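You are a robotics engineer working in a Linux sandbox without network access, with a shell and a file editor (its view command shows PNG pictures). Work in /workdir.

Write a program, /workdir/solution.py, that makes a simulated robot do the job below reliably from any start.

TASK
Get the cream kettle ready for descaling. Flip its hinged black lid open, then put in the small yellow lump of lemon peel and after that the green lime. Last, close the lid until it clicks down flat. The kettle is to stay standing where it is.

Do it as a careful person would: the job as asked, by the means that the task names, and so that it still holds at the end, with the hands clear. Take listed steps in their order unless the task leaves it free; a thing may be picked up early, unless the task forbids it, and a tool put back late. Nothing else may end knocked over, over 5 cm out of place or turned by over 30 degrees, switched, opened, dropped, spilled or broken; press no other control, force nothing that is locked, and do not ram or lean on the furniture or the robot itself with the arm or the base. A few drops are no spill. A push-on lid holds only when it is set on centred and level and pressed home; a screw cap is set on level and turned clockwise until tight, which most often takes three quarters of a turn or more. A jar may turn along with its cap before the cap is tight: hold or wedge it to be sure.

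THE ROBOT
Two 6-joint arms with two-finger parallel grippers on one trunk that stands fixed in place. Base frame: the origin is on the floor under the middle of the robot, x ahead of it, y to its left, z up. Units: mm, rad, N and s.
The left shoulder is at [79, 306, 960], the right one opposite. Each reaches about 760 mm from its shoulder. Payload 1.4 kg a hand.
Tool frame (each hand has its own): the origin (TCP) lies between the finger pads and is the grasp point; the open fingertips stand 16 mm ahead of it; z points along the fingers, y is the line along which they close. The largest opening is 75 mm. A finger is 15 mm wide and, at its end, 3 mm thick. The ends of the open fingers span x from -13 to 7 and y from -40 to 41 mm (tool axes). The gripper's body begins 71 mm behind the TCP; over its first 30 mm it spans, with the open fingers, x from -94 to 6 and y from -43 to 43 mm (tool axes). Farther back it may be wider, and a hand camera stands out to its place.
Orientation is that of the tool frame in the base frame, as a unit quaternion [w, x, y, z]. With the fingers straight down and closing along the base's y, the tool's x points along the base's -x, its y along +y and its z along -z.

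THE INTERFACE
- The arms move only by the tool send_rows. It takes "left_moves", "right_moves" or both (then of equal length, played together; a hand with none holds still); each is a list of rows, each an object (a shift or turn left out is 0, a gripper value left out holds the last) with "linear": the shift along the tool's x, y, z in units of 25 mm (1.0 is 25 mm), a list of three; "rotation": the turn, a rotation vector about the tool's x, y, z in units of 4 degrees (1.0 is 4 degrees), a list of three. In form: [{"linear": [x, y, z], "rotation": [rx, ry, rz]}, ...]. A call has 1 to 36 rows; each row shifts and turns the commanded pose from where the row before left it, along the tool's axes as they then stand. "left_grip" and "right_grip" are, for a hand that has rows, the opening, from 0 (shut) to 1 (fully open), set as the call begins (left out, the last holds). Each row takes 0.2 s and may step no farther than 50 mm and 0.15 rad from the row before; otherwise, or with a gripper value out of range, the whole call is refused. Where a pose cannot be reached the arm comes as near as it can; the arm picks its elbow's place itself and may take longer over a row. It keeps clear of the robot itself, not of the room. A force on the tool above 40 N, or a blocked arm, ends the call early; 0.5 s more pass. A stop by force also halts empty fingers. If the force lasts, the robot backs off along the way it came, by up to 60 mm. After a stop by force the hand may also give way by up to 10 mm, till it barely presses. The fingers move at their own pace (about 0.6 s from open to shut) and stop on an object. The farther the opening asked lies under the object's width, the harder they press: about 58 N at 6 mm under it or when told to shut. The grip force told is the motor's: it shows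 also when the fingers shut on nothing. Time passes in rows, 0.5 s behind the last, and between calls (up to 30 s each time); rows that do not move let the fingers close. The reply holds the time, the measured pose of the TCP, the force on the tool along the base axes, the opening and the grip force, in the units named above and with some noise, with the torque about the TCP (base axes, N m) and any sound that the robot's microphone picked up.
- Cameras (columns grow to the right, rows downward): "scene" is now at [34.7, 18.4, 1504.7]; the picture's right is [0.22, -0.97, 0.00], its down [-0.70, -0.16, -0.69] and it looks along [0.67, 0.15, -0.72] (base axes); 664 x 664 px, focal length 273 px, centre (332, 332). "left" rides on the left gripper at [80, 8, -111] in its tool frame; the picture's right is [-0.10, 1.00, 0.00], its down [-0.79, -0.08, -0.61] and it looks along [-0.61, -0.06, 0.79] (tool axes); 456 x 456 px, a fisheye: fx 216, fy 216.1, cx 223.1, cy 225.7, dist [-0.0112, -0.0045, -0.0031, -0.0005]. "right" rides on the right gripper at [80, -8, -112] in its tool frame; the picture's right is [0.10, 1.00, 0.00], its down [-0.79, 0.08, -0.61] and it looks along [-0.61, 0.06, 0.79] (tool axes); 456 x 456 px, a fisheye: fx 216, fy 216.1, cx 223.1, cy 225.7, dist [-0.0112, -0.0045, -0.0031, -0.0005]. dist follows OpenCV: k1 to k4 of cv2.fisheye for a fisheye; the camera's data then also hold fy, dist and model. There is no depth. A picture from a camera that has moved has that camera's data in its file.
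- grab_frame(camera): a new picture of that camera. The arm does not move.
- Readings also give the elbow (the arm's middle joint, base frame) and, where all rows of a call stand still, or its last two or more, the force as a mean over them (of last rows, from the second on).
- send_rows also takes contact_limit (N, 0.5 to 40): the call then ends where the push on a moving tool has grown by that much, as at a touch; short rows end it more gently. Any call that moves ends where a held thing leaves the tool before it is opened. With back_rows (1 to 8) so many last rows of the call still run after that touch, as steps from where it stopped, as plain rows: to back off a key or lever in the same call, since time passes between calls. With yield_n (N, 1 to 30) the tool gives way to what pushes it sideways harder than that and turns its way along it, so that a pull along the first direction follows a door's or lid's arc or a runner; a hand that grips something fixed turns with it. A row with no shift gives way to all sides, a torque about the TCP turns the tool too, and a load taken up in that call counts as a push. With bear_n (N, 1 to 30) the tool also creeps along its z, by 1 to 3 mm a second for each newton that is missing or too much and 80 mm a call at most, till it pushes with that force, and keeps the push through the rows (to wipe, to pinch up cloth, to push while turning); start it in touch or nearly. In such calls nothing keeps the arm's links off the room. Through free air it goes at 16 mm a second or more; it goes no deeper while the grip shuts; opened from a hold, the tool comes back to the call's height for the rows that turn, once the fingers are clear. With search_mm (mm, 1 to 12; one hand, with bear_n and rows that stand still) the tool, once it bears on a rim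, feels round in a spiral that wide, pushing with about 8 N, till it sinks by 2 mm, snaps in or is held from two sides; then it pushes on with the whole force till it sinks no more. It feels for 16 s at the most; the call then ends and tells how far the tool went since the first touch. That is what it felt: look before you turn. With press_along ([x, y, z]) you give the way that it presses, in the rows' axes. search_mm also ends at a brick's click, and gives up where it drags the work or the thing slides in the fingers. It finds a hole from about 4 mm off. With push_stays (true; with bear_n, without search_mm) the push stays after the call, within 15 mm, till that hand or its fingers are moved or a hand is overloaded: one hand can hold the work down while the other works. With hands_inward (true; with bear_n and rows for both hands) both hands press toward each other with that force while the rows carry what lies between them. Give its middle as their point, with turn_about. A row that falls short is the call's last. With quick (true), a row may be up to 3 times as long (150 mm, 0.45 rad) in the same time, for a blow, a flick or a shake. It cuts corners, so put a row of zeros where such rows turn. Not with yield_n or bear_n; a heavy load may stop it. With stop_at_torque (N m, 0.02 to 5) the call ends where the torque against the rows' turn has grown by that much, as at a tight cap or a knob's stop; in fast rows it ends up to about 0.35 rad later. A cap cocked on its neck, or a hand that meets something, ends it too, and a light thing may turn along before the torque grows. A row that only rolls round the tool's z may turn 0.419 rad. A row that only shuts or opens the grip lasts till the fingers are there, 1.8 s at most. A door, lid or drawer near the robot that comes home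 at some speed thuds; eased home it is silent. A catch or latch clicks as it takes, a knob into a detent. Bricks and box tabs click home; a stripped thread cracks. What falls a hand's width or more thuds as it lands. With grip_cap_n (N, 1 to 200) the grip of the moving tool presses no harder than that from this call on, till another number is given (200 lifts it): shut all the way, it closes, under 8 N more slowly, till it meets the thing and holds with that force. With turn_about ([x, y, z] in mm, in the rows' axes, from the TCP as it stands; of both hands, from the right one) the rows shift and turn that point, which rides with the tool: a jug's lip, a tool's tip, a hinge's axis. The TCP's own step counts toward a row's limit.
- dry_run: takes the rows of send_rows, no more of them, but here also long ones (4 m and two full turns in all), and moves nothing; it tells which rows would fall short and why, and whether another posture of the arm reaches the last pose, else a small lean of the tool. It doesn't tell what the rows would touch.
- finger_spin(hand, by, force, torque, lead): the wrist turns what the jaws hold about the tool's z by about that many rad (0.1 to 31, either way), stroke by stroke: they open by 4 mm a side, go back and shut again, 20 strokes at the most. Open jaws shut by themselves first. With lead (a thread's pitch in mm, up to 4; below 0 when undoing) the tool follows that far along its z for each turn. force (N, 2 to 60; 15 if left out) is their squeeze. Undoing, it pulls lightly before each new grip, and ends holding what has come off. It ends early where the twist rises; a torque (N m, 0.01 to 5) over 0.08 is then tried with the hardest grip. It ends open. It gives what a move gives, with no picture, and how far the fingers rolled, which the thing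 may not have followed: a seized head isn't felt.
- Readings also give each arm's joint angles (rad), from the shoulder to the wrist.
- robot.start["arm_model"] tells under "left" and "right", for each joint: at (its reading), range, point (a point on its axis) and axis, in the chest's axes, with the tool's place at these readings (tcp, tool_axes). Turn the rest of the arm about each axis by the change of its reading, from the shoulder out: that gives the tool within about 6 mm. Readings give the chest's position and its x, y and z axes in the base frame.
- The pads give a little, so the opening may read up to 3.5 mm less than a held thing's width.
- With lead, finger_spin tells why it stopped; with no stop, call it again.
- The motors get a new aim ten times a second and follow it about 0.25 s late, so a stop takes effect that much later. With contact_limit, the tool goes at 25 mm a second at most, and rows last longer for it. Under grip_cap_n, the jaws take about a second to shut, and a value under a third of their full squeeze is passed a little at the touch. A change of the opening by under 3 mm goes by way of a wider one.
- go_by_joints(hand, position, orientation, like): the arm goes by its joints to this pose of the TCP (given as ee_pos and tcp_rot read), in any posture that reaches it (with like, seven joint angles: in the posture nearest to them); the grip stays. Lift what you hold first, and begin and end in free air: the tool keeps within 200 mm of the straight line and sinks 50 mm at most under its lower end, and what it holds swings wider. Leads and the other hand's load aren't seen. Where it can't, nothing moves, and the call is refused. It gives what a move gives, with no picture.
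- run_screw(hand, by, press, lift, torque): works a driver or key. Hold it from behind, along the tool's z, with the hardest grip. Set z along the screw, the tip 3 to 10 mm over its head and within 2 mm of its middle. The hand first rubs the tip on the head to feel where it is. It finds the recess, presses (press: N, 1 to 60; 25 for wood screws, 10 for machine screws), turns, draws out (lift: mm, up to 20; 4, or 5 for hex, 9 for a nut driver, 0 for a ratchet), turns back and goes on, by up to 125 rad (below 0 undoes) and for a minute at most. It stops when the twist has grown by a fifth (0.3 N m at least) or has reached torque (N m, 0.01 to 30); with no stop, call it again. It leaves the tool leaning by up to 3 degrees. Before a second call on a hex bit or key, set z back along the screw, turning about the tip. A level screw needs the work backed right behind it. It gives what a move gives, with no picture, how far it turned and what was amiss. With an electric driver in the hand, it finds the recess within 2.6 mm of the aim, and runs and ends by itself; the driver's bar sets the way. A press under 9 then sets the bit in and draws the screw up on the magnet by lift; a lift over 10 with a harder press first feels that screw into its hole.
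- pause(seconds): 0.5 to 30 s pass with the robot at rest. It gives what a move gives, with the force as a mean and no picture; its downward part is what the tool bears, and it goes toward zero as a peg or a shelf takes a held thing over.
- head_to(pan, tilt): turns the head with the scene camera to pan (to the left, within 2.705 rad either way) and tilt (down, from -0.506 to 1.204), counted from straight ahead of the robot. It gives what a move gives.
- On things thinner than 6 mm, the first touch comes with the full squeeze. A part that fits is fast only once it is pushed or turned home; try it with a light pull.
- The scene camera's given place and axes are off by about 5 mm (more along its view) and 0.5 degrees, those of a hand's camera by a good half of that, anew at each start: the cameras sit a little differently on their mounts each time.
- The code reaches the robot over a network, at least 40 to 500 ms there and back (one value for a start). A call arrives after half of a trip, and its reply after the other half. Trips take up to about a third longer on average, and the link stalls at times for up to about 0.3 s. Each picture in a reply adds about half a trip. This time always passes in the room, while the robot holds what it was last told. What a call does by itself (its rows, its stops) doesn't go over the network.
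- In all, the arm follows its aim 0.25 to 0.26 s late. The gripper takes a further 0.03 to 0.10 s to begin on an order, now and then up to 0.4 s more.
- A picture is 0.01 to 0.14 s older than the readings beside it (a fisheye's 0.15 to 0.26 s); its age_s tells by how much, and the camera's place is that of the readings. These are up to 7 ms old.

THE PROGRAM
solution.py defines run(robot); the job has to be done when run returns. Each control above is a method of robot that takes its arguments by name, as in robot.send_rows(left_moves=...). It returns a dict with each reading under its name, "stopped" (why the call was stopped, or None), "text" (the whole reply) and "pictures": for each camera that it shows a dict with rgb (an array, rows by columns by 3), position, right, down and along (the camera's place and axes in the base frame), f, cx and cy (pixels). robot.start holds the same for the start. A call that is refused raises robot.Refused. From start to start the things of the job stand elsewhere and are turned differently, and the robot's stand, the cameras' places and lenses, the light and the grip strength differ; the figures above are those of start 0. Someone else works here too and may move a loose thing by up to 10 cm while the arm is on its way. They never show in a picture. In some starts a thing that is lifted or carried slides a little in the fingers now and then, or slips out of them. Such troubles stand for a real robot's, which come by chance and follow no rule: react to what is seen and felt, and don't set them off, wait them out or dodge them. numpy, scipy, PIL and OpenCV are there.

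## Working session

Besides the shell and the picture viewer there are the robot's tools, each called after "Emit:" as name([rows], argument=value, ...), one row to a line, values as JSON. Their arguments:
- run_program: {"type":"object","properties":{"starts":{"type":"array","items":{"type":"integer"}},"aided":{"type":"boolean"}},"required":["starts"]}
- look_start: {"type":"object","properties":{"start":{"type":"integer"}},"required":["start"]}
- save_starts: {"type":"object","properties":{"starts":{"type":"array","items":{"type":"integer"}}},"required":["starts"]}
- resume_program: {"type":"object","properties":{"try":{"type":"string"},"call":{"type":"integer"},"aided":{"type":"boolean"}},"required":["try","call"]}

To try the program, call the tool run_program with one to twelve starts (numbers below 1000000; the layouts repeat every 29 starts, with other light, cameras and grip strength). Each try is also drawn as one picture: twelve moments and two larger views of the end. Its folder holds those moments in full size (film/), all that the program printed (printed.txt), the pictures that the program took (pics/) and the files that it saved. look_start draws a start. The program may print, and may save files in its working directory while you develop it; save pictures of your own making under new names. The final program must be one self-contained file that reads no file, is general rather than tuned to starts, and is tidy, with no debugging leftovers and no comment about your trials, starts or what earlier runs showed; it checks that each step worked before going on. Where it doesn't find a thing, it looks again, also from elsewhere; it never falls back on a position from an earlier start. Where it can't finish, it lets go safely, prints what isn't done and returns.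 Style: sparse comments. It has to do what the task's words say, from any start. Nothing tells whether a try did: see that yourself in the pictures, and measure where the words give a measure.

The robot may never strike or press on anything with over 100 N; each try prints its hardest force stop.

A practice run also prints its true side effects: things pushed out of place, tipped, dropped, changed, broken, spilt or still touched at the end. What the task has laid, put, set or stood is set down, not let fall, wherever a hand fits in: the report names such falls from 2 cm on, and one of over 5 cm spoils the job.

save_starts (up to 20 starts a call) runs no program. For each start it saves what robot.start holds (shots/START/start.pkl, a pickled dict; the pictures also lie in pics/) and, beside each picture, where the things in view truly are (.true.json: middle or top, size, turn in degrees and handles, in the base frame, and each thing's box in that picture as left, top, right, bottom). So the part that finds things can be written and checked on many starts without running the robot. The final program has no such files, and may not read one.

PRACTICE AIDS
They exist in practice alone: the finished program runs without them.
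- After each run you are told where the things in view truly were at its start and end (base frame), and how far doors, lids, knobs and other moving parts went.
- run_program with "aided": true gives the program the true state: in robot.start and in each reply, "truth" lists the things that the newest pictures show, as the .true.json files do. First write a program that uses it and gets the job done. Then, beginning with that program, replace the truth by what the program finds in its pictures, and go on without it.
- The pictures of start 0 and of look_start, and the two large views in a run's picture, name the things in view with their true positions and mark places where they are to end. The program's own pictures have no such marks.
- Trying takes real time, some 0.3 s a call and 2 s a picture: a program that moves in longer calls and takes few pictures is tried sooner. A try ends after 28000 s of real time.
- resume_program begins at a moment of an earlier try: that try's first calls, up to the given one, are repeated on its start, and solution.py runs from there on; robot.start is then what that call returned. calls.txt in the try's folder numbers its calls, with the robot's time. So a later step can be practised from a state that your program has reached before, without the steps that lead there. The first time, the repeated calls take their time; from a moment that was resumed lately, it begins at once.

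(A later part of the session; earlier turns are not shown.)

```bash
cd /workdir; cat src/c_plan.py
```

```text
# ---------------------------------------------------------------- the arm's geometry

SIDES = {"left": 1, "right": -1}
UPPER_ARM, FOREARM, FOREARM_BEND, WRIST_LINK = 264.0, np.hypot(245, 60), np.arctan2(60, 245), 74.0
WRIST_TO_TCP = np.array([44.0, 0.0, 166.3])
# Joints: base, shoulder, elbow, wrist pitch, wrist yaw, roll. The elbow and the yaw stay short of their singularities.
LOW = np.array([-1.7, -1.2, 0.0, -1.53, -1.40, -2.05])
HIGH = np.array([1.7, 2.05, 2.9, 1.53, 1.40, 2.05])
STRAIGHTEST = 0.6
STRETCH = np.sqrt(UPPER_ARM ** 2 + FOREARM ** 2 + 2 * UPPER_ARM * FOREARM * np.cos(STRAIGHTEST - FOREARM_BEND))
LEVEL = np.array([[0.0, 0.0, 1.0], [0.0, 1.0, 0.0], [-1.0, 0.0, 0.0]])
FULL_OPENING = 75.0
FINGER_TAPER = 0.176


def aim(heading, pitch, roll=0.0):
    """Tool axes for fingers that point along a heading, pitched down, and close level unless rolled."""
    return about(2, heading) @ about(1, pitch) @ LEVEL @ about(2, roll)


def root(side):
    return np.array([60.0, 300.0 * SIDES[side], 960.0])


def forward(side, q):
    """The TCP, the tool's axes, and the points along the arm that its links are modelled round."""
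    base = about(2, q[..., 0])

    def link(length, angle):
        return length * (base[..., 0] * np.sin(angle)[..., None] + UP * np.cos(angle)[..., None])

    pitch = q[..., 1] + q[..., 2] + q[..., 3]
    elbow = root(side) + 20 * base[..., 0] + link(UPPER_ARM, q[..., 1])
    wrist = elbow + link(FOREARM, q[..., 1] + q[..., 2] - FOREARM_BEND)
    hub = wrist + link(WRIST_LINK, pitch)
    axes = base @ about(1, pitch - np.pi / 2) @ about(2, q[..., 4]) @ LEVEL @ about(2, q[..., 5])
    links = [elbow + (wrist - elbow) * t for t in (0, 0.25, 0.5, 0.75, 1)] + [hub + link(65, pitch - np.pi / 2)]
    return hub + apply(axes, WRIST_TO_TCP), axes, np.stack(links, -2)


def inverse(side, p, axes):
    """Joint angles, and the room left to the nearest limit (rad; 100 mm short of full stretch count as 1)."""
    hub = p - apply(axes, WRIST_TO_TCP) - root(side)
    heading = np.arctan2(hub[..., 1], hub[..., 0])
    local = about(2, -heading) @ axes
    yaw = np.arcsin(np.clip(local[..., 1, 2], -1, 1))
    pitch = (np.arctan2(local[..., 0, 2], local[..., 2, 2]) + 1) % (2 * np.pi) - 1
    roll = np.arctan2(local[..., 1, 0], local[..., 1, 1])
    out = norm(hub[..., :2]) - 20 - WRIST_LINK * np.sin(pitch)
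    up = hub[..., 2] - WRIST_LINK * np.cos(pitch)
    span = np.hypot(out, up)
    bend = np.arccos(np.clip((span ** 2 - UPPER_ARM ** 2 - FOREARM ** 2) / (2 * UPPER_ARM * FOREARM), -1, 1))
    shoulder = np.arctan2(out, up) - np.arctan2(FOREARM * np.sin(bend), UPPER_ARM + FOREARM * np.cos(bend))
    elbow = bend + FOREARM_BEND
    q = np.stack([heading, shoulder, elbow, pitch - shoulder - elbow, yaw, roll], -1)
    return q, np.minimum(np.minimum(q - LOW, HIGH - q).min(-1), np.minimum(STRETCH - span, norm(hub[..., :2]) - 70) / 100)


def within_reach(side, p, axes):
    """The same poses, but for those that the arm can't take: they become the nearest in its joints."""
    q, slack = inverse(side, p, axes)
    q += np.maximum(STRAIGHTEST - q[..., 2:3], 0) * [0, -0.49, 1, -0.51, 0, 0]
    places, turned, _ = forward(side, q.clip(LOW + 0.01, HIGH - 0.01))
    return np.where((slack < 0.01)[:, None], places, p), np.where((slack < 0.01)[:, None, None], turned, axes)


def hand_balls(side, opening):
    """Balls (x, y, z, radius) in the tool frame: the fingertips first, the camera last."""
    finger = [(4, 1.5, 13, 3), (-5, 1.5, 13, 3), (3.5, 3, 3, 4), (-12, 3, 3, 4), (2, 5, -10, 6), (-22, 5, -10, 6),
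              (0, 8, -25, 8.5), (-16, 8, -25, 8.5), (-32, 8, -25, 8.5), (-2, 11, -42, 11), (-26, 11, -42, 11),
              (-50, 11, -42, 11), (1, 19, -56, 10), (-25, 19, -56, 10), (-50, 19, -56, 10), (-72, 19, -56, 10)]
    balls = [(x, s * (opening / 2 + y), z, r) for x, y, z, r in finger for s in (1, -1)]
    balls += [(x, y, -66, 13) for x in (-4, -44, -82) for y in (-33, 0, 33)]
    balls += [(-44, 0, z, 33) for z in (-100, -135, -170)]
    balls += [(x, SIDES[side] * x / 10, -111, 7) for x in (0, 16, 32, 48, 64)] + [(84, SIDES[side] * 8, -113, 14)]
    return np.array(balls, float)


def arm_balls(side, q, opening, load=None):
    """Centres and radii of balls that fill the hand, the forearm and what the hand carries."""
    p, axes, links = forward(side, q)
    hand = hand_balls(side, opening)
    if load is not None:
        hand = np.vstack([hand, load])
    centres = p[..., None, :] + hand[:, :3] @ np.swapaxes(axes, -1, -2)
    return np.concatenate([centres, links], -2), np.concatenate([hand[:, 3], [45, 40, 38, 38, 45, 45]])


# ---------------------------------------------------------------- what is in the way

def to_segment(points, a, b):
    a, b = np.asarray(a, float), np.asarray(b, float)
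    t = np.clip((points - a) @ (b - a) / np.sum((b - a) ** 2), 0, 1)
    return norm(points - a - t[..., None] * (b - a))


def to_solid(sideways, upward):
    return np.hypot(np.maximum(sideways, 0), np.maximum(upward, 0)) + np.minimum(np.maximum(sideways, upward), 0)


def to_kettle(own, lid, knob=True):
    """Distance from points in the kettle's frame; lid is an angle for each set of points, or None for no lid."""
    gaps = [to_solid(norm(own[..., :2]) - wall_at(own[..., 2]), own[..., 2] - RIM), to_segment(own, [-52, 0, 165], [-70, 0, 190]) - 10,
            to_segment(own, *SWITCH) - 20]
    gaps += [to_segment(own, HANDLE[i], HANDLE[j]) - HANDLE_RADIUS - 2 for i, j in ((0, 3), (3, 5), (5, 9), (9, 12))]
    if lid is not None:
        shut = HINGE + (own - HINGE) @ about(1, lid)
        out = norm(shut[..., :2])
        top = 211.5 - 8 * np.minimum(out / 58, 1) ** 2
        gaps.append(to_solid(np.maximum(out - 59, -42 - shut[..., 0]), np.maximum(shut[..., 2] - top, 193.5 - shut[..., 2])))
        if knob:
            gaps.append(norm(shut - KNOB + [0, 0, 2]) - 12)
    return np.minimum.reduce(gaps)


class Room:
    def __init__(self):
        self.kettle = None
        self.things = {}
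        self.posts = []
        self.used_places = []
        self.arms = {}

    def postures(self, side, p, axes):
        """The joint angles that truly bring the hand there, as far as its error is known, and their slack."""
        return inverse(side, p - self.arms[side].error[:3], axes)

    def balls(self, side, q, opening, load=None):
        centres, radii = arm_balls(side, q, opening, load)
        return centres + self.arms[side].error[:3], radii

    def gaps(self, side, q, opening, load=None, lid="as is", knob=True, skip=None, other=True):
        """Free distance round each ball of an arm in the postures q, and its height over the counter."""
        centres, radii = self.balls(side, q, opening, load)
        gaps = np.full(centres.shape[:-1], 300.0)
        if self.kettle is not None:
            lid = self.kettle.lid if isinstance(lid, str) else lid
            gaps = np.minimum(gaps, to_kettle(self.kettle.to_own(centres), lid, knob))
        for name, thing in self.things.items():
            if name != skip:
                gaps = np.minimum(gaps, norm(centres - thing.centre) - thing.size[0] / 2)
        for x, y, radius, top in self.posts:
            gaps = np.minimum(gaps, to_solid(norm(centres[..., :2] - [x, y]) - radius, centres[..., 2] - top))
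        gaps = np.minimum(gaps, norm(centres[..., :2]) - 110)
        for arm in self.arms.values():
            if other and arm.side != side and not arm.parked:
                gaps = np.minimum(gaps, to_balls(centres, *arm.balls()))
        return gaps - radii, centres[..., 2] - radii - COUNTER

    def gap(self, *args, **options):
        return np.minimum(*self.gaps(*args, **options))


def to_balls(points, centres, radii):
    squares = np.sum(points ** 2, -1)[..., None] + np.sum(centres ** 2, -1) - 2 * points @ centres.T
    return (np.sqrt(np.maximum(squares, 0)) - radii).min(-1)


def strain(slack, gap):
    """The cost of coming near a joint's limit or an obstacle."""
    return 6 * np.exp(-np.maximum(slack, -0.3) / 0.07) + 8 * np.exp(-np.maximum(gap, -30) / 7)


class Plan:
    def __init__(self, cost=np.inf, **parts):
        self.cost = cost
        self.__dict__.update(parts)


def cheapest(plans):
    return min(list(plans) + [Plan()], key=lambda plan: plan.cost)


def rank(room, side, p, axes, cost, gap_of, limit=np.inf):
    """Adds the strain to the cost of each sequence of poses; it is infinite where the arm can't go."""
    q, slack = room.postures(side, p, axes)
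    slack = slack.min(1)
    rough = np.where(slack > 0.02, cost + strain(slack, 300.0), np.inf)
    total = np.full(len(cost), np.inf)
    order = np.argsort(rough)
    for rows in np.array_split(order, len(order) // 250 + 1):
        rows = rows[rough[rows] < min(total.min(), limit)]
        if len(rows) == 0:
            break
        gap = gap_of(q[rows])
        total[rows] = np.where(gap > 2, cost[rows] + strain(slack[rows], gap), np.inf)
    return total


def plan_route(room, side, start, end, opening, load):
    """Postures from start to end that keep clear of everything, or None."""
    rng = np.random.default_rng(0)
    ends = room.gap(side, np.array([start, end]), opening, load).min(-1)
    tucked = np.array([0, -0.45, 1.5, 0.9, 0, 0])
    for count, corners in ((1, 0), (120, 1), (240, 2)):
        share = np.linspace(0, 1, corners + 2)[:, None]
        way = np.tile(start + (end - start) * share, (count, 1, 1))
        if corners:
            inner = way[:, 1:-1]
            inner[..., 1:4] += (tucked[1:4] - inner[..., 1:4]) * rng.uniform(0, 1, (count, corners, 1))
            inner += rng.normal(size=inner.shape) * [0.2, 0.15, 0.25, 0.25, 0.2, 0.2]
            way[:, 1:-1] = inner.clip(LOW + [0, 0, 0.7, 0.1, 0.1, 0.1], HIGH - 0.1)
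        steps = np.linspace(0, 1, 40 // (corners + 1), endpoint=False)[:, None]
        q = np.concatenate([way[:, [i]] + (way[:, [i + 1]] - way[:, [i]]) * steps for i in range(corners + 1)]
                           + [way[:, -1:]], 1)
        p, axes, _ = forward(side, q)
        slack = inverse(side, p, axes)[1]
        gap = np.concatenate([room.gap(side, part, opening, load).min(-1) for part in np.array_split(q, count // 30 + 1)])
        wanted = np.minimum(np.minimum(ends[0] - 4 + 0.15 * norm(p - p[:, :1]), ends[1] - 4 + 0.15 * norm(p - p[:, -1:])), 40)
        lack = (wanted - gap).max(1)
        cost = norm(np.diff(way, axis=1)).sum(1) + 0.15 * np.maximum(lack, 0)
        safe = (lack <= 0) if corners < 2 else gap.min(1) > min(ends.min() - 4, 12)
        safe &= slack.min(1) > min(slack[0, 0], slack[0, -1], 0.05) - 0.02
        if safe.any():
            return way[np.argmin(np.where(safe, cost, np.inf))]
    return None


def plan_escape(room, side, p, axes, opening, load):
    """A short straight move, backward or upward, that takes the hand clear of what it is near."""
    ways = np.array([-70 * axes[:, 2] + 20 * UP, 60 * UP - 30 * axes[:, 2], -60 * axes[:, 2], 40 * UP, -35 * axes[:, 2], 0 * UP])
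    places = p + ways[:, None] * np.array([0.25, 0.5, 0.75, 1])[:, None]
    q, slack = room.postures(side, places, np.broadcast_to(axes, places.shape + (3,)))
    gap = room.gap(side, q, opening, load).min(-1).clip(None, 30)
    return places[np.argmax(np.where(slack.min(1) > 0, gap.sum(1) + 3 * gap.min(1), -1e3 - norm(ways))), -1], axes


# ---------------------------------------------------------------- plans for the lid

KNOB_IN_HAND = np.array([1.0, 0.0, 7.0])
KNOB_OPENING = 52.0
BACK_OFF = np.array([-18.0, 0.0, -65.0])
PUSH_TIP = np.array([-4.0, 0.0, 16.0])


def knob_poses(kettle, heading, first, last, end, angles):
    """Hand poses that hold the knob at these lid angles; the hand's pitch to the lid goes from first to last."""
    heading, first, last = (np.asarray(v, float)[..., None] for v in (heading, first, last))
    angles = np.asarray(angles, float)
    axes = kettle.axes @ about(1, angles) @ aim(heading, first + (last - first) * np.clip(angles / end, 0, 1))
    return kettle.to_base(swung(KNOB, angles)) - apply(axes, KNOB_IN_HAND), axes


def plan_knob(room, side, end, headings=np.arange(0, 360, 7.5)):
    """A hold on the knob that turns the lid between shut and the angle end."""
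    heading, first, change = grid(np.asarray(headings) * DEG, np.arange(10, 46, 5) * DEG,
                                  np.array([-40, -30, -20, -10, 0, 15, 30, 45, 60, 75]) * DEG)
    heading, first, last = (v[first + change > -1e-6] for v in (heading, first, first + change))
    angles = np.array([0, 0.3, 0.65, 1.03, 0, 1]) * end
    p, axes = knob_poses(room.kettle, heading, first, last, end, angles)
    p[:, 4:] += apply(axes[:, 4:], BACK_OFF)

    def gap_of(q):
        gap = room.gap(side, q, KNOB_OPENING, lid=angles, knob=False, other=False)
        return gap[..., 22:].min((1, 2))

    cost = rank(room, side, p, axes, 1.5 * np.abs(last - first) + 2 * (first - 25 * DEG) ** 2, gap_of)
    best = np.argmin(cost)
    return Plan(cost[best], side=side, hold=(heading[best], first[best], last[best], end))


def under_lid(angles, sideways=0.0):
    """The place on the lid's underside that a fingertip pushes or carries, in the kettle's frame."""
    reach = np.interp(angles, [25 * DEG, 45 * DEG], [86, 72])
    return swung(np.stack(np.broadcast_arrays(HINGE[0] - reach, sideways, 194), -1), angles)


def push_poses(kettle, axes, sideways, angles):
    axes = np.repeat((kettle.axes @ axes)[..., None, :, :], len(angles), -3)
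    return kettle.to_base(under_lid(np.asarray(angles, float), sideways)) - apply(axes, PUSH_TIP), axes


def plan_two_hands(room, lifter):
    """One hand lifts the lid half by its knob; the other then pushes it up from below."""
    pusher, sign = ("right", -1) if lifter == "left" else ("left", 1)
    heading, pitch, roll = grid(np.arange(-75, 26, 10) * sign * DEG, np.arange(-5, 26, 5) * DEG, np.arange(-80, 81, 20) * DEG)
    turned = aim(heading, pitch, roll)
    plan = Plan()
    for handover, lift_heading in itertools.product(np.array([42, 36, 30, 27, 24]) * DEG, range(15, 91, 15)):
        lift = plan_knob(room, lifter, handover, [sign * lift_heading])
        lift.cost += 4 * (42 * DEG - handover)
        if lift.cost >= min(plan.cost, 9):
            continue
        p, axes = knob_poses(room.kettle, *lift.hold, [handover] * 2)
        p[1] += axes[1] @ BACK_OFF
        centres, radii = room.balls(lifter, room.postures(lifter, p, axes)[0], KNOB_OPENING)
        centres, radii = centres.reshape(-1, 3), np.tile(radii, 2)
        entry = max(handover - 14 * DEG, 0.58 * handover)
        angles = np.array([entry, entry, handover - 3 * DEG, 62 * DEG, 86 * DEG])
        p, axes = push_poses(room.kettle, turned, sign * 12, angles)
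        p[:, 0] -= 75 * axes[:, 0, :, 2]

        def gap_of(q):
            free = room.gap(pusher, q, 0, lid=None, other=False).min((1, 2))
            lid = room.gap(pusher, q, 0, lid=np.maximum(angles, handover), other=False)
            balls, sizes = room.balls(pusher, q[:, :3], 0)
            apart = (to_balls(balls, centres, radii) - sizes)[..., 12:].min((1, 2))
            return np.minimum.reduce([free + 3, lid[:, :2].min((1, 2)) + 3, lid[..., 18:].min((1, 2)) + 8, apart - 12])

        cost = rank(room, pusher, p, axes, lift.cost + 0.3 * np.abs(roll) + 0.3 * np.abs(heading), gap_of, limit=plan.cost)
        best = np.argmin(cost)
        plan = cheapest([plan, Plan(cost[best], lift=lift, side=pusher, axes=turned[best], sideways=sign * 12, entry=entry)])
    return plan


def hook_poses(kettle, heading, pitch):
    """The open fingers go round the standing lid's side edge; the far one tips it, the near one lets it down."""
    heading, pitch = np.broadcast_arrays(heading, pitch)
    axes = aim(heading, pitch)
    ahead, sign = axes[..., 2], np.sign(heading)[..., None]
    inward = axes[..., 1] * sign
    edge = swung([0, 0, 202], kettle.lid) - sign * [0, 58, 0]
    depth = np.minimum(FULL_OPENING * np.tan(np.abs(heading)) - 24 / np.cos(heading), 42)[..., None]
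    round_edge = edge + inward * (FULL_OPENING / 2 - 10) + ahead * (depth - 16)
    near_tip = inward * FULL_OPENING / 2 + ahead * 16 - 7 * axes[..., 0]
    far_finger_clear = (-sign * 67 + inward * FULL_OPENING / 2 - ahead * 16) * [0, 1, 0]
    way = [round_edge - 85 * ahead, round_edge, round_edge - [36, 0, 0]]
    way += [(under_lid(a * DEG) - near_tip) * [1, 0, 1] + far_finger_clear for a in (47, 34, 21)]
    way += [way[-1] - [22, 0, 0] - 45 * ahead * [1, 1, 0]]
    return kettle.to_base(np.stack(way, -2)), np.repeat((kettle.axes @ axes)[..., None, :, :], len(way), -3)


def plan_hook(room, side):
    heading, pitch = grid(np.array([-60, -55, -50, -45, -40, 40, 45, 50, 55, 60]) * DEG, np.array([3, 8, 13]) * DEG)
    p, axes = hook_poses(room.kettle, heading, pitch)

    def gap_of(q):
        return room.gap(side, q, FULL_OPENING, lid=None, other=False).min((1, 2))

    cost = rank(room, side, p, axes, 2 * np.abs(np.abs(heading) - 50 * DEG), gap_of)
    best = np.argmin(cost)
    return Plan(cost[best], side=side, hook=(heading[best], pitch[best]))


def plan_press(room, side):
    """Shut fingers that come down on the knob."""
    heading, pitch = grid(np.arange(-80, 81, 10) * DEG, np.arange(10, 46, 5) * DEG)
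    axes = np.repeat(aim(heading, pitch)[:, None], 2, 1)
    p = room.kettle.to_base(KNOB + [[0, 0, 45], [0, 0, 4]]) - apply(axes, [7, 0, 13])

    def gap_of(q):
        return room.gap(side, q, 10, lid=0.0, knob=False, other=False)[..., 22:].min((1, 2))

    cost = rank(room, side, p, axes, (pitch - 25 * DEG) ** 2, gap_of)
    best = np.argmin(cost)
    return Plan(cost[best], side=side, p=p[best], axes=axes[best, 0])


# ---------------------------------------------------------------- plans for the fruit

# Where between the pads a fruit is best held (tool frame). The peel is a dome and is safe only by its foot.
HOLDS = {PEEL: np.array([[3.5, 0, 11.5]]), LIME: np.array([[-1.0, 0, 3], [0, 0, 9]])}


def grasp_point(thing, axes, held, opening):
    """The TCP that has the fruit between the pads, raised as far as the fingertips must clear the counter."""
    p = thing.centre - apply(axes, held)
    corners = np.array([(x, way * (opening / 2 + 2), 15.5) for x in (7.5, -7.5) for way in (1, -1)])
    lowest = (axes[..., 2, :] @ corners.T).min(-1) + p[..., 2]
    return p + UP * np.maximum(COUNTER + 1.2 - lowest, 0)[..., None]


def hover_over(p, axes):
    return p - 60 * axes[..., 2] + 22 * UP


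def plan_pick(room, side, thing):
    name = thing.name
    toward = np.arctan2(*(thing.centre - root(side))[1::-1])
    plans = []
    for tight, held in itertools.product((False, True), HOLDS[name]):
        opening = min(thing.size[0] + (9 if tight else 20), FULL_OPENING)
        heading, pitch, roll = grid(toward + np.array([-75, -60, -45, -30, -20, -10, 0, 10, 20, 30, 45, 60, 75]) * DEG,
                                    np.array([21, 24, 27, 30, 33, 36, 39, 42, 46, 50, 56, 62, 70, 80]) * DEG,
                                    np.array([-60, -45, -35, -25, -15, -8, 0, 8, 15, 25, 35, 45, 60]) * DEG)
        axes = aim(heading, pitch, roll)
        p = grasp_point(thing, axes, held, opening)
        raised = (p + axes @ held - thing.centre)[:, 2]
        closing = axes[:, :, 1]
        lengthwise = (closing[:, :2] @ [np.cos(thing.yaw), np.sin(thing.yaw)]) ** 2 * (name == LIME)
        cost = ((20 if name == PEEL else 6) * closing[:, 2] ** 2 + 0.5 * lengthwise + 0.8 * (pitch - 62 * DEG) ** 2
                + 0.2 * (heading - toward) ** 2 + 0.06 * raised ** 2 + 0.6 * tight + 0.5 * (held[2] > HOLDS[name][0, 2]))
        cost[raised > 6] = np.inf

        def gap_of(q):
            free, above = room.gaps(side, q, opening, skip=name, other=False)
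            return np.minimum(free.min((1, 2)), above[..., 22:].min((1, 2)) + 2)

        way = np.stack([p, (p + hover_over(p, axes)) / 2, hover_over(p, axes)], 1)
        cost = rank(room, side, way, np.repeat(axes[:, None], 3, 1), cost, gap_of)
        best = np.argmin(cost)
        plans.append(Plan(cost[best], side=side, p=p[best], axes=axes[best], hover=way[best, 2], opening=opening))
    return cheapest(plans)


def plan_drag(room, side, thing):
    """The open hand lies on its side, and the back of its lower finger draws a fruit nearer."""
    toward = np.arctan2(*(thing.centre - root(side))[1::-1])
    heading, pitch, roll, overlap = grid(toward + np.arange(-30, 31, 6) * DEG, np.arange(8, 41, 3) * DEG,
                                         [-np.pi / 2, np.pi / 2], [6, 10, 14, 18, 22, 26])
    axes = aim(heading, pitch, roll)
    down, ahead = axes[:, :, 1] * -np.sign(axes[:, 2, 1:2]), axes[:, :, 2]
    radius = thing.size[1] / 2
    middle = thing.centre * [1, 1, 0] + (COUNTER + thing.size[2] - radius) * UP
    touch = middle - radius * unit(down + FINGER_TAPER * ahead)
    p = touch - down * (FULL_OPENING / 2 + 3 + FINGER_TAPER * overlap[:, None]) + ahead * (overlap[:, None] - 16)
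    back = -unit(ahead * [1, 1, 0])
    pull = back * 2 * overlap[:, None]
    way = np.stack([p + 8 * UP, p + pull, p + 25 * back + 45 * UP], 1)

    def gap_of(q):
        free, above = room.gaps(side, q, FULL_OPENING, skip=thing.name, other=False)
        return np.minimum(free.min((1, 2)), above[..., 22:].min((1, 2)) + 2)

    cost = 40 / overlap + 6 * (pitch - 35 * DEG) ** 2 + (heading - toward) ** 2
    cost = rank(room, side, way, np.repeat(axes[:, None], 3, 1), cost, gap_of)
    best = np.argmin(cost)
    return Plan(cost[best], side=side, p=p[best], axes=axes[best], hover=way[best, 2], opening=FULL_OPENING, pull=pull[best])


def plan_relay(room, name):
    """A free place that both hands reach. It lies between things that stand on the counter, and so on the counter too."""
    known = np.array([*room.kettle.to_base(ring(65, 0, n=8)), *room.used_places])[:, :2]
    hull = cv2.convexHull(known.astype(np.float32))
    places = np.stack(grid(range(300, 800, 12), range(-400, 400, 12), [COUNTER + WAIST[name]]), -1)
    places = places[[cv2.pointPolygonTest(hull, (x, y), False) > 0 for x, y, _ in places.tolist()]]
    gaps = [to_kettle(room.kettle.to_own(places), None)]
    gaps += [norm(places - thing.centre) for thing in room.things.values() if thing.name != name]
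    farthest = np.max([norm(places - root(side)) for side in SIDES], 0)
    plans = []
    for place in places[np.argsort(farthest + 3 * np.maximum(100 - np.min(gaps, 0), 0))[:40:5]]:
        spot = Thing(name, place)
        plans.append(Plan(sum(plan_pick(room, side, spot).cost for side in SIDES), spot=spot))
    return cheapest(plans)


def drop_poses(kettle, place, axes, held):
    """The way in: beside the mouth, over it and down to the place (kettle frame) where the fruit is let go."""
    end = kettle.to_base(place) - apply(axes, held)
    over = end + UP * np.maximum(RIM + 50 - place[..., 2:], 0)
    back = unit(axes[..., 2] * [1, 1, 0])
    way = np.stack([over - 100 * back + 10 * UP, over - 50 * back + 5 * UP, over, end], -2)
    return way, np.repeat(axes[..., None, :, :], 4, -3)


def plan_drop(room, side, load, width):
    """How to hold the fruit (load: its place in the hand and its radius) as low over the mouth as the hand gets."""
    toward = np.arctan2(*(room.kettle.foot - root(side))[1::-1])
    heading, pitch, roll, spot = grid(toward + np.arange(-78, 79, 6) * DEG, np.array([-10, 0, 8, 16, 24, 32, 40, 48]) * DEG,
                                      np.array([-60, -45, -30, -15, 0, 15, 30, 45, 60]) * DEG, range(5))
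    spots = np.array([[-4, 0], [-12, 0], [-20, 0], [-14, 14], [-14, -14]], float)[spot.astype(int)]
    axes = aim(heading, pitch, roll)
    opening = min(width + 11, FULL_OPENING)

    def gap_of(q):
        gap = room.gap(side, q, opening, other=False).min((1, 2))
        return np.minimum(gap, room.gap(side, q[:, :3], 0, load=load, other=False)[..., -7].min(1))

    plan = Plan()
    for height in (14, 24, 36, 50, 70, 90, 110, 122, 135):
        place = np.column_stack([spots, np.full(len(spots), RIM + height)])
        cost = height / 45 + 2.5 * roll ** 2 + norm(spots) ** 2 * (1 + height / 50) * load[3] / 27000
        cost = rank(room, side, *drop_poses(room.kettle, place, axes, load[:3]), cost, gap_of, limit=plan.cost)
        best = np.argmin(cost)
        plan = cheapest([plan, Plan(cost[best], side=side, place=place[best], axes=axes[best], opening=opening)])
    return plan


def plan_views(room, side):
    """Poses from which a hand's camera sees the counter beside and behind the kettle."""
    views = []
    for ahead, aside, heading in ((-60, 230, -15), (60, 210, -40)):
        x, y, z, pitch = grid([0, -40, -80, -120], [0, 50, 100], [110, 150, 190], np.array([35, 45, 55]) * DEG)
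        p = room.kettle.foot + np.stack([ahead + x, (aside + y) * SIDES[side], z], -1)
        axes = aim(heading * DEG * SIDES[side], pitch)
        cost = rank(room, side, p[:, None], axes[:, None], (y - x - z) / 100 - pitch,
                    lambda q: room.gap(side, q, FULL_OPENING, other=False).min((1, 2)) - 25)
        if cost.min() < np.inf:
            views.append((p[np.argmin(cost)], axes[np.argmin(cost)]))
    return views
```

```bash
cd /workdir; cat src/e_job.py
```

```text
# ---------------------------------------------------------------- the job

STAYS_OPEN = 74 * DEG
FLAT = 3 * DEG


class Job:
    def __init__(self, robot):
        self.robot, self.room = robot, Room()
        self.arms = self.room.arms
        self.arms.update({side: Arm(robot, side, self.room) for side in SIDES})
        self.over_mouth = set()
        self.tries = 0
        self.taken_from = self.knob_hold = None

    def alone(self, side):
        """That arm, with the other one out of its way."""
        for arm in self.arms.values():
            if arm.side != side:
                arm.park()
        return self.arms[side]

    def check_reach(self, arm, p, axes):
        """Asks for a new plan where the arm's error, known by now, spoils this one. Later tries make do."""
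        if self.tries == 0 and not arm.reaches(p, axes):
            raise Trouble(f"the {arm.side} arm falls short")

    def out_of_reach(self, what):
        """The next try plans more hopefully."""
        for arm in self.arms.values():
            arm.error = arm.error * 0.4
        return Trouble(f"no hand can {what}")

    # Looking

    def survey(self):
        """Parks the hands and sees from the head where things are."""
        for arm in self.arms.values():
            arm.park()
        for pan, tilt in ((None, None), (0.35, 0.75), (-0.35, 0.75), (0.0, 1.0)):
            if pan is not None:
                self.robot.head_to(pan=pan, tilt=tilt)
            picture = Picture(self.robot.grab_frame(camera="scene")["pictures"]["scene"])
            fit = self.room.kettle and fit_from_head(picture, self.room.kettle)
            if not fit or fit.quality < 0.68:
                fit = max(filter(None, [find_kettle(picture), fit]), key=lambda each: each.quality)
            dbg_fit("survey", fit)  #DEV
            if fit.quality > 0.55:
                self.room.kettle = fit.found()
                self.room.things = find_things(picture, self.room.kettle)
                self.room.used_places += [thing.centre for thing in self.room.things.values()]
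                self.room.posts = find_posts(picture) or self.room.posts
                dbg_room(self.room)  #DEV
                return
        raise Trouble("the kettle is not to be seen")

    def new_fit(self, arm, lid_spread):
        x = [*(-turn(-arm.error[3:]) @ arm.error[:3]), *-arm.error[3:], 0]
        return KettleFit(arm.look(), self.room.kettle, arm.reading[0], [9, 9, 9, 0.05, 0.05, 0.05, lid_spread], x)

    def sight_kettle(self, arm, first=False, lid_spread=1e-4):
        """Learns from a hand's camera how that hand truly stands to the kettle."""
        fit = self.new_fit(arm, lid_spread).search(first)
        if not first and fit.quality < 0.6:
            fit.search(True)
        dbg_fit("sight " + arm.side, fit)  #DEV
        if fit.quality < 0.4 or norm(fit.x[:3]) > 40:
            arm.error = np.zeros(6)
            raise Trouble("the hand's camera doesn't show the kettle where it was")
        arm.error = np.concatenate([-turn(-fit.x[3:6]) @ fit.x[:3], -fit.x[3:6]])
        return fit

    def sight_fruit(self, arm, thing, within):
        """How far from its expected place a hand's camera sees a fruit on the counter."""
        expected = thing.centre - arm.error[:3]
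        blobs = [(blob.doubt(thing.name, blob.eye + blob.ray * norm(expected - blob.eye)), blob) for blob in find_blobs(arm.look())
                 if norm(blob.by_size(thing.name) - expected) < within]
        doubt, blob = min(blobs, key=lambda each: each[0], default=(np.inf, None))
        dbg("sight fruit", thing.name, doubt, blob and thing.centre - blob.by_size(thing.name), blob and (blob.major / blob.minor, blob.on_light, blob.green_to_red, blob.vividness))  #DEV
        if doubt > 14:
            raise Trouble(f"the {thing.name} is not where it was")
        return blob.by_size(thing.name) - expected

    def sight_load(self, arm, name, picture):
        """Checks that the hand still has the fruit, and notes where in the fingers."""
        p, axes = arm.reading
        expected = p + axes @ arm.load[:3]
        seen = [blob.eye + blob.ray * norm(expected - blob.eye) for blob in find_blobs(picture)
                if norm(blob.by_size(name) - expected) < 40]
        if seen:
            arm.load[:3] = axes.T @ (min(seen, key=lambda centre: norm(centre - expected)) - p)
        dbg("load", len(seen), arm.load, arm.width)  #DEV
        self.feel_load(arm, name)

    def feel_load(self, arm, name):
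        if arm.width < 0.55 * SIZES[name][2]:
            arm.load = None
            raise Trouble(f"the hand doesn't have the {name}")

    def look_round(self, name):
        """Looks for a fruit with the hands' cameras, from both sides of the kettle. True if it is found."""
        for side, (p, axes) in [(side, view) for side in SIDES for view in plan_views(self.room, side)]:
            arm = self.alone(side)
            arm.travel(p, axes)
            try:
                picture = self.sight_kettle(arm, first=True).picture
            except Trouble:
                picture = arm.look()
            picture.position, picture.axes = (arm.pose[0] + turn(arm.error[3:]) @ (picture.position - arm.reading[0]),
                                              turn(arm.error[3:]) @ picture.axes)
            seen = find_things(picture, self.room.kettle)
            if name in seen:
                self.room.things[name] = seen[name]
                return True
        return False

    # The lid

    def take_knob(self, arm, hold):
        kettle = self.room.kettle
        loose = 0.06 if kettle.lid > FLAT else 1e-4
        for first, back in ((True, 1.0), (False, 0.35)):
            p, axes = (v[0] for v in knob_poses(kettle, *hold, [kettle.lid]))
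            if first:
                arm.travel(p + axes @ BACK_OFF, axes, KNOB_OPENING)
            else:
                arm.settle(p + back * axes @ BACK_OFF, axes, within=4, tries=1)
            kettle.lid = self.sight_kettle(arm, first, loose).lid
            self.check_reach(arm, *knob_poses(kettle, *hold, np.linspace(0, hold[3], 6)))
        arm.settle(*(v[0] for v in knob_poses(kettle, *hold, [kettle.lid])), step=8)
        dbg_look(arm, "at knob")  #DEV
        arm.grip(0, 15)
        if not 15 < arm.width < 30:
            raise Trouble("the fingers missed the knob")
        self.knob_hold = arm, hold

    def swing_lid(self, goal):
        """Turns the lid by the knob, which keeps the place in the fingers that it has now."""
        (arm, hold), kettle = self.knob_hold, self.room.kettle
        angles = np.linspace(kettle.lid, goal, int(abs(goal - kettle.lid) / (3 * DEG)) + 2)
        knobs, axes = kettle.to_base(swung(KNOB, angles)), knob_poses(kettle, *hold, angles)[1]
        turns = axes @ axes[0].T
        p0 = arm.pose[0]  #DEV
        arm.follow(knobs + turns @ (arm.pose[0] - knobs[0]), turns @ arm.pose[1])
        kettle.lid = goal
        dbg("swing", goal / DEG, knobs[-1] + turns[-1] @ (p0 - knobs[0]) - arm.pose[0])  #DEV
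        if arm.width < 8:
            raise Trouble("the knob slipped out of the fingers")

    def leave_knob(self):
        arm, self.knob_hold = self.knob_hold[0], None
        arm.grip(KNOB_OPENING)
        p, axes = arm.pose
        arm.follow(p + axes @ BACK_OFF, axes)
        return arm

    def open_with_two_hands(self, plan):
        kettle, pusher = self.room.kettle, self.arms[plan.side]
        handover = plan.lift.hold[3]
        self.take_knob(self.arms[plan.lift.side], plan.lift.hold)
        self.swing_lid(handover)
        p, axes = push_poses(kettle, plan.axes, plan.sideways, [plan.entry, handover - 3 * DEG])
        ahead = axes[0, :, 2]
        pusher.travel(p[0] - 75 * ahead, axes[0], 0)
        self.sight_kettle(pusher, True, 0.06)
        self.check_reach(pusher, *push_poses(kettle, plan.axes, plan.sideways, [plan.entry, 78 * DEG]))
        pusher.settle(p[0] - 40 * ahead, axes[0], within=3, tries=1)
        self.sight_kettle(pusher, False, 0.06)
        pusher.settle(p[0], axes[0], within=3, tries=1, step=8)
        pusher.follow(p[1], axes[1], 5)
        dbg_look(pusher, "under lid")  #DEV
        self.leave_knob().park()
        kettle.lid = handover
        for goal in (80 * DEG, 85 * DEG, 90 * DEG):
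            p, axes = push_poses(kettle, plan.axes, plan.sideways, np.linspace(kettle.lid, goal, 12))
            pusher.follow(p, axes, 6)
            p, axes = push_poses(kettle, plan.axes, plan.sideways, [60 * DEG])
            pusher.follow(p, axes, 8, rests=3)
            kettle.lid = LID_OPEN
            if self.lid_seen_by(pusher) > STAYS_OPEN:
                break
            kettle.lid = 60 * DEG
        pusher.follow(p[0] - 75 * ahead, axes[0])

    def lid_seen_by(self, arm):
        fit = self.new_fit(arm, 0.1).search(False).find_lid().refine([4, 3, 2])
        dbg_fit("lid by " + arm.side, fit)  #DEV
        return fit.lid

    def open_lid(self):
        if self.room.kettle.lid > STAYS_OPEN:
            return
        self.room.kettle.lid = 0.0
        plan = cheapest(plan_knob(self.room, side, LID_OPEN) for side in SIDES)
        pair = cheapest(plan_two_hands(self.room, side) for side in SIDES) if plan.cost > 3 else Plan()
        dbg("open", vars(plan), vars(pair))  #DEV
        if pair.cost + 1 < plan.cost:
            self.open_with_two_hands(pair)
        elif plan.cost < np.inf:
            self.take_knob(self.arms[plan.side], plan.hold)
            self.swing_lid(LID_OPEN - DEG)
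            self.leave_knob()
        else:
            raise self.out_of_reach("swing the lid")
        self.survey()
        if self.room.kettle.lid < STAYS_OPEN:
            raise Trouble("the lid didn't stay open")

    def close_by_hook(self, plan):
        arm, kettle = self.arms[plan.side], self.room.kettle
        p, axes = hook_poses(kettle, *plan.hook)
        arm.travel(p[0], axes[0], FULL_OPENING)
        kettle.lid = self.sight_kettle(arm, True, 0.06).lid
        p, axes = hook_poses(kettle, *plan.hook)
        self.check_reach(arm, p, axes)
        arm.settle((p[0] + p[1]) / 2, axes[0], within=3, tries=1)
        kettle.lid = self.sight_kettle(arm, False, 0.06).lid
        p, axes = hook_poses(kettle, *plan.hook)
        arm.settle(p[1], axes[1], within=2, tries=2, step=8)
        dbg_look(arm, "hook")  #DEV
        arm.follow(p[2:], axes[2:], 5, rests=3)
        kettle.lid = 0.0
        return arm

    def press_lid(self):
        plan = cheapest(plan_press(self.room, side) for side in SIDES)
        if plan.cost == np.inf:
            raise self.out_of_reach("press the lid")
        arm = self.alone(plan.side)
        arm.travel(plan.p[0], plan.axes, 10)
        self.sight_kettle(arm, True, 0.05)
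        arm.settle(plan.p[0] - 20 * UP, plan.axes, within=3, tries=1)
        arm.follow(plan.p[1] - 6 * UP, plan.axes, 4)
        arm.follow(plan.p[0], plan.axes)
        return arm

    def close_lid(self):
        for arm in self.arms.values():
            arm.heard = ""
        if self.room.kettle.lid > 45 * DEG:
            plan = cheapest(plan_knob(self.room, side, LID_OPEN) for side in SIDES)
            hook = cheapest(plan_hook(self.room, side) for side in SIDES) if plan.cost > 3 else Plan()
            dbg("close", vars(plan), vars(hook))  #DEV
            if hook.cost + 1 < plan.cost:
                arm = self.close_by_hook(hook)
            elif plan.cost < np.inf:
                self.take_knob(self.arms[plan.side], plan.hold)
                self.swing_lid(0.0)
                for beyond in (-2 * DEG, -4 * DEG):
                    if "click" not in self.knob_hold[0].heard:
                        self.swing_lid(beyond)
                self.room.kettle.lid = 0.0
                arm = self.leave_knob()
            else:
                raise self.out_of_reach("swing the lid")
        else:
            arm = self.press_lid()
        lid = self.lid_seen_by(arm)
        if lid > FLAT * (2 if "click" in arm.heard else 1):
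            raise Trouble("the lid isn't down flat")
        self.survey()
        if self.room.kettle.lid > 15 * DEG:
            raise Trouble("the lid isn't shut")

    # The fruit

    def pick(self, arm, thing, plan):
        p, axes, name = plan.p, plan.axes, thing.name
        arm.settle(p + 0.45 * (plan.hover - p), axes, within=3, tries=1)
        arm.error[:3] -= self.sight_fruit(arm, thing, 25)
        arm.settle(p + 0.15 * (plan.hover - p), axes, tries=2, step=8)
        sink = 5 * UP * (name == PEEL)
        arm.follow(p - sink, axes, 5)
        arm.error[:3] -= self.sight_fruit(arm, thing, 25)
        dbg("at fruit", p - arm.pose[0], axes.T @ (p - arm.pose[0]))  #DEV
        if norm(p - arm.pose[0]) > 4:
            arm.follow(p - sink, axes, 5)
        arm.grip(0, 18)
        if not 0.8 * thing.size[2] < arm.width < thing.size[0] + 5:
            raise Trouble(f"the fingers missed the {name}")
        held = arm.pose[1].T @ (thing.centre - arm.pose[0]) * [1, 0, 1]
        arm.load, self.taken_from = np.append(held, thing.size[0] / 2), self.room.things.pop(name)
        self.over_mouth.discard(name)
        arm.follow(np.array([p + 15 * UP, plan.hover]), axes, 10)
        self.sight_load(arm, name, arm.look())

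    def drag(self, arm, thing, plan):
        arm.settle(plan.p + 0.5 * (plan.hover - plan.p), plan.axes, within=3, tries=1)
        arm.error[:3] -= self.sight_fruit(arm, thing, 25)
        arm.settle(plan.p + 9 * UP, plan.axes, within=2, tries=2, step=8)
        dbg_look(arm, "over")  #DEV
        pressed = plan.p - 6 * UP
        arm.follow(np.array([pressed, pressed + plan.pull, pressed + plan.pull + 45 * UP]), plan.axes, 4)
        thing.centre = thing.centre + 0.6 * plan.pull
        thing.centre = thing.centre + self.sight_fruit(arm, thing, 60) * [1, 1, 0]
        dbg("dragged", plan.pull, thing.centre, _S["truth"][thing.name]["centre"])  #DEV

    def set_down(self, arm, spot):
        """Lays the fruit that the arm holds on the counter."""
        plan = plan_pick(self.room, arm.side, spot)
        if plan.cost == np.inf:
            raise self.out_of_reach(f"lay the {spot.name} down")
        p = grasp_point(spot, plan.axes, arm.load[:3], plan.opening)
        arm.travel(plan.hover, plan.axes)
        arm.follow(p - 4 * UP, plan.axes, 6, rests=2)
        dbg_look(arm, "set down")  #DEV
        arm.grip(plan.opening)
        arm.load = None
        arm.follow(np.array([p + 8 * UP, plan.hover]), plan.axes, 10)

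    def fetch(self, name):
        """Returns an arm that holds the fruit and can bring it to the kettle, or None if the fruit is nowhere."""
        load = np.append(HOLDS[name][0], SIZES[name][0] / 2)
        drops = {side: plan_drop(self.room, side, load, SIZES[name][1]).cost for side in SIDES}
        if min(drops.values()) == np.inf:
            raise self.out_of_reach(f"bring the {name} over the kettle")
        for _ in range(12):
            if name not in self.room.things and not self.look_round(name):
                return None
            thing = self.room.things[name]
            picks = [plan_pick(self.room, side, thing) for side in SIDES]
            plan = min(picks, key=lambda pick: pick.cost + min(drops[pick.side], 100))
            near_enough = plan.cost < np.inf
            if not near_enough:
                plan = cheapest(plan_drag(self.room, side, thing) for side in SIDES)
            dbg("fetch", name, [p.cost for p in picks], drops)  #DEV
            dbg_plan(plan)  #DEV
            if plan.cost == np.inf:
                break
            arm = self.alone(plan.side)
            arm.travel(plan.hover, plan.axes, plan.opening)
            arm.error[:3] -= self.sight_fruit(arm, thing, 55 if self.tries else 32)
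            if not arm.reaches(plan.p + 5 * UP, plan.axes):
                continue
            if not near_enough:
                self.drag(arm, thing, plan)
            elif drops[arm.side] < np.inf:
                self.pick(arm, thing, plan)
                return arm
            else:
                relay = plan_relay(self.room, name)
                dbg("relay", relay.cost, relay.cost < 99 and relay.spot.centre)  #DEV
                if relay.cost == np.inf:
                    break
                self.pick(arm, thing, plan)
                self.set_down(arm, relay.spot)
                self.survey()
        raise self.out_of_reach(f"get at the {name}")

    def drop(self, arm, name):
        kettle = self.room.kettle
        plan = plan_drop(self.room, arm.side, arm.load, arm.width)
        if plan.cost == np.inf:
            raise Trouble(f"the {arm.side} hand can't bring the {name} to the kettle")
        dbg_plan(plan)  #DEV
        way, axes = drop_poses(kettle, plan.place, plan.axes, arm.load[:3])
        arm.travel(way[0], plan.axes)
        self.sight_load(arm, name, self.sight_kettle(arm, True, 0.03).picture)
        self.check_reach(arm, way[3], plan.axes)
        arm.settle(way[1], plan.axes, within=4, tries=1)
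        self.sight_load(arm, name, self.sight_kettle(arm, False, 0.03).picture)
        way, axes = drop_poses(kettle, plan.place, plan.axes, arm.load[:3])
        self.over_mouth.add(name)
        arm.follow(way[2:], axes[2:], 12)
        arm.settle(way[3], plan.axes, within=3, tries=2)
        dbg_look(arm, "release")  #DEV
        self.feel_load(arm, name)
        arm.grip(plan.opening)
        arm.load = None
        arm.play([], rests=2)
        arm.follow(way[2::-1], axes[2::-1])

    def put_in(self, name):
        self.open_lid()
        arm = self.fetch(name)
        if arm is not None:
            self.drop(arm, name)
            self.survey()
        if name in self.room.things or name not in self.over_mouth:
            raise Trouble(f"the {name} is not in the kettle")

    # Going on after trouble

    def raise_hands(self):
        self.robot.head_to(pan=0.0, tilt=0.82)
        for arm in self.arms.values():
            p, axes = arm.pose
            if p[2] < COUNTER + 60:
                arm.follow([p[0], p[1], COUNTER + 70], axes, 30, rests=0)
        self.survey()

    def recover(self):
        """Lets go of the lid, backs the hands away, lays down what they carry and looks again."""
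        if self.knob_hold:
            self.leave_knob()
        for arm in self.arms.values():
            if not arm.parked:
                if arm.load is not None and arm.width < 12:
                    arm.load = None
                if arm.load is None and 3 < arm.width < KNOB_OPENING - 10:
                    arm.grip(KNOB_OPENING)
                arm.follow(*plan_escape(self.room, arm.side, *arm.pose, arm.width, arm.load))
                if arm.load is not None:
                    self.over_mouth.discard(self.taken_from.name)
                    self.set_down(arm, self.taken_from)
        self.survey()

    def attempt(self, step, tries=7):
        for self.tries in range(tries):
            try:
                if self.tries:
                    self.recover()
                step()
                return True
            except (Trouble, self.robot.Refused) as trouble:
                print(f"Trouble: {trouble}")
        return False


def run(robot):
    job = Job(robot)
    steps = {"find the kettle": job.raise_hands, "open the lid": job.open_lid,
             "put in the lemon peel": lambda: job.put_in(PEEL), "put in the lime": lambda: job.put_in(LIME),
             "close the lid": job.close_lid}
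    for done, step in enumerate(steps.values()):
        if not job.attempt(step):
            job.attempt(job.recover, 2)
            print("Not done: " + ", ".join(list(steps)[done:]) + ".")
            return
    print("Done: the lemon peel and the lime are in the kettle, and its lid is shut.")
```

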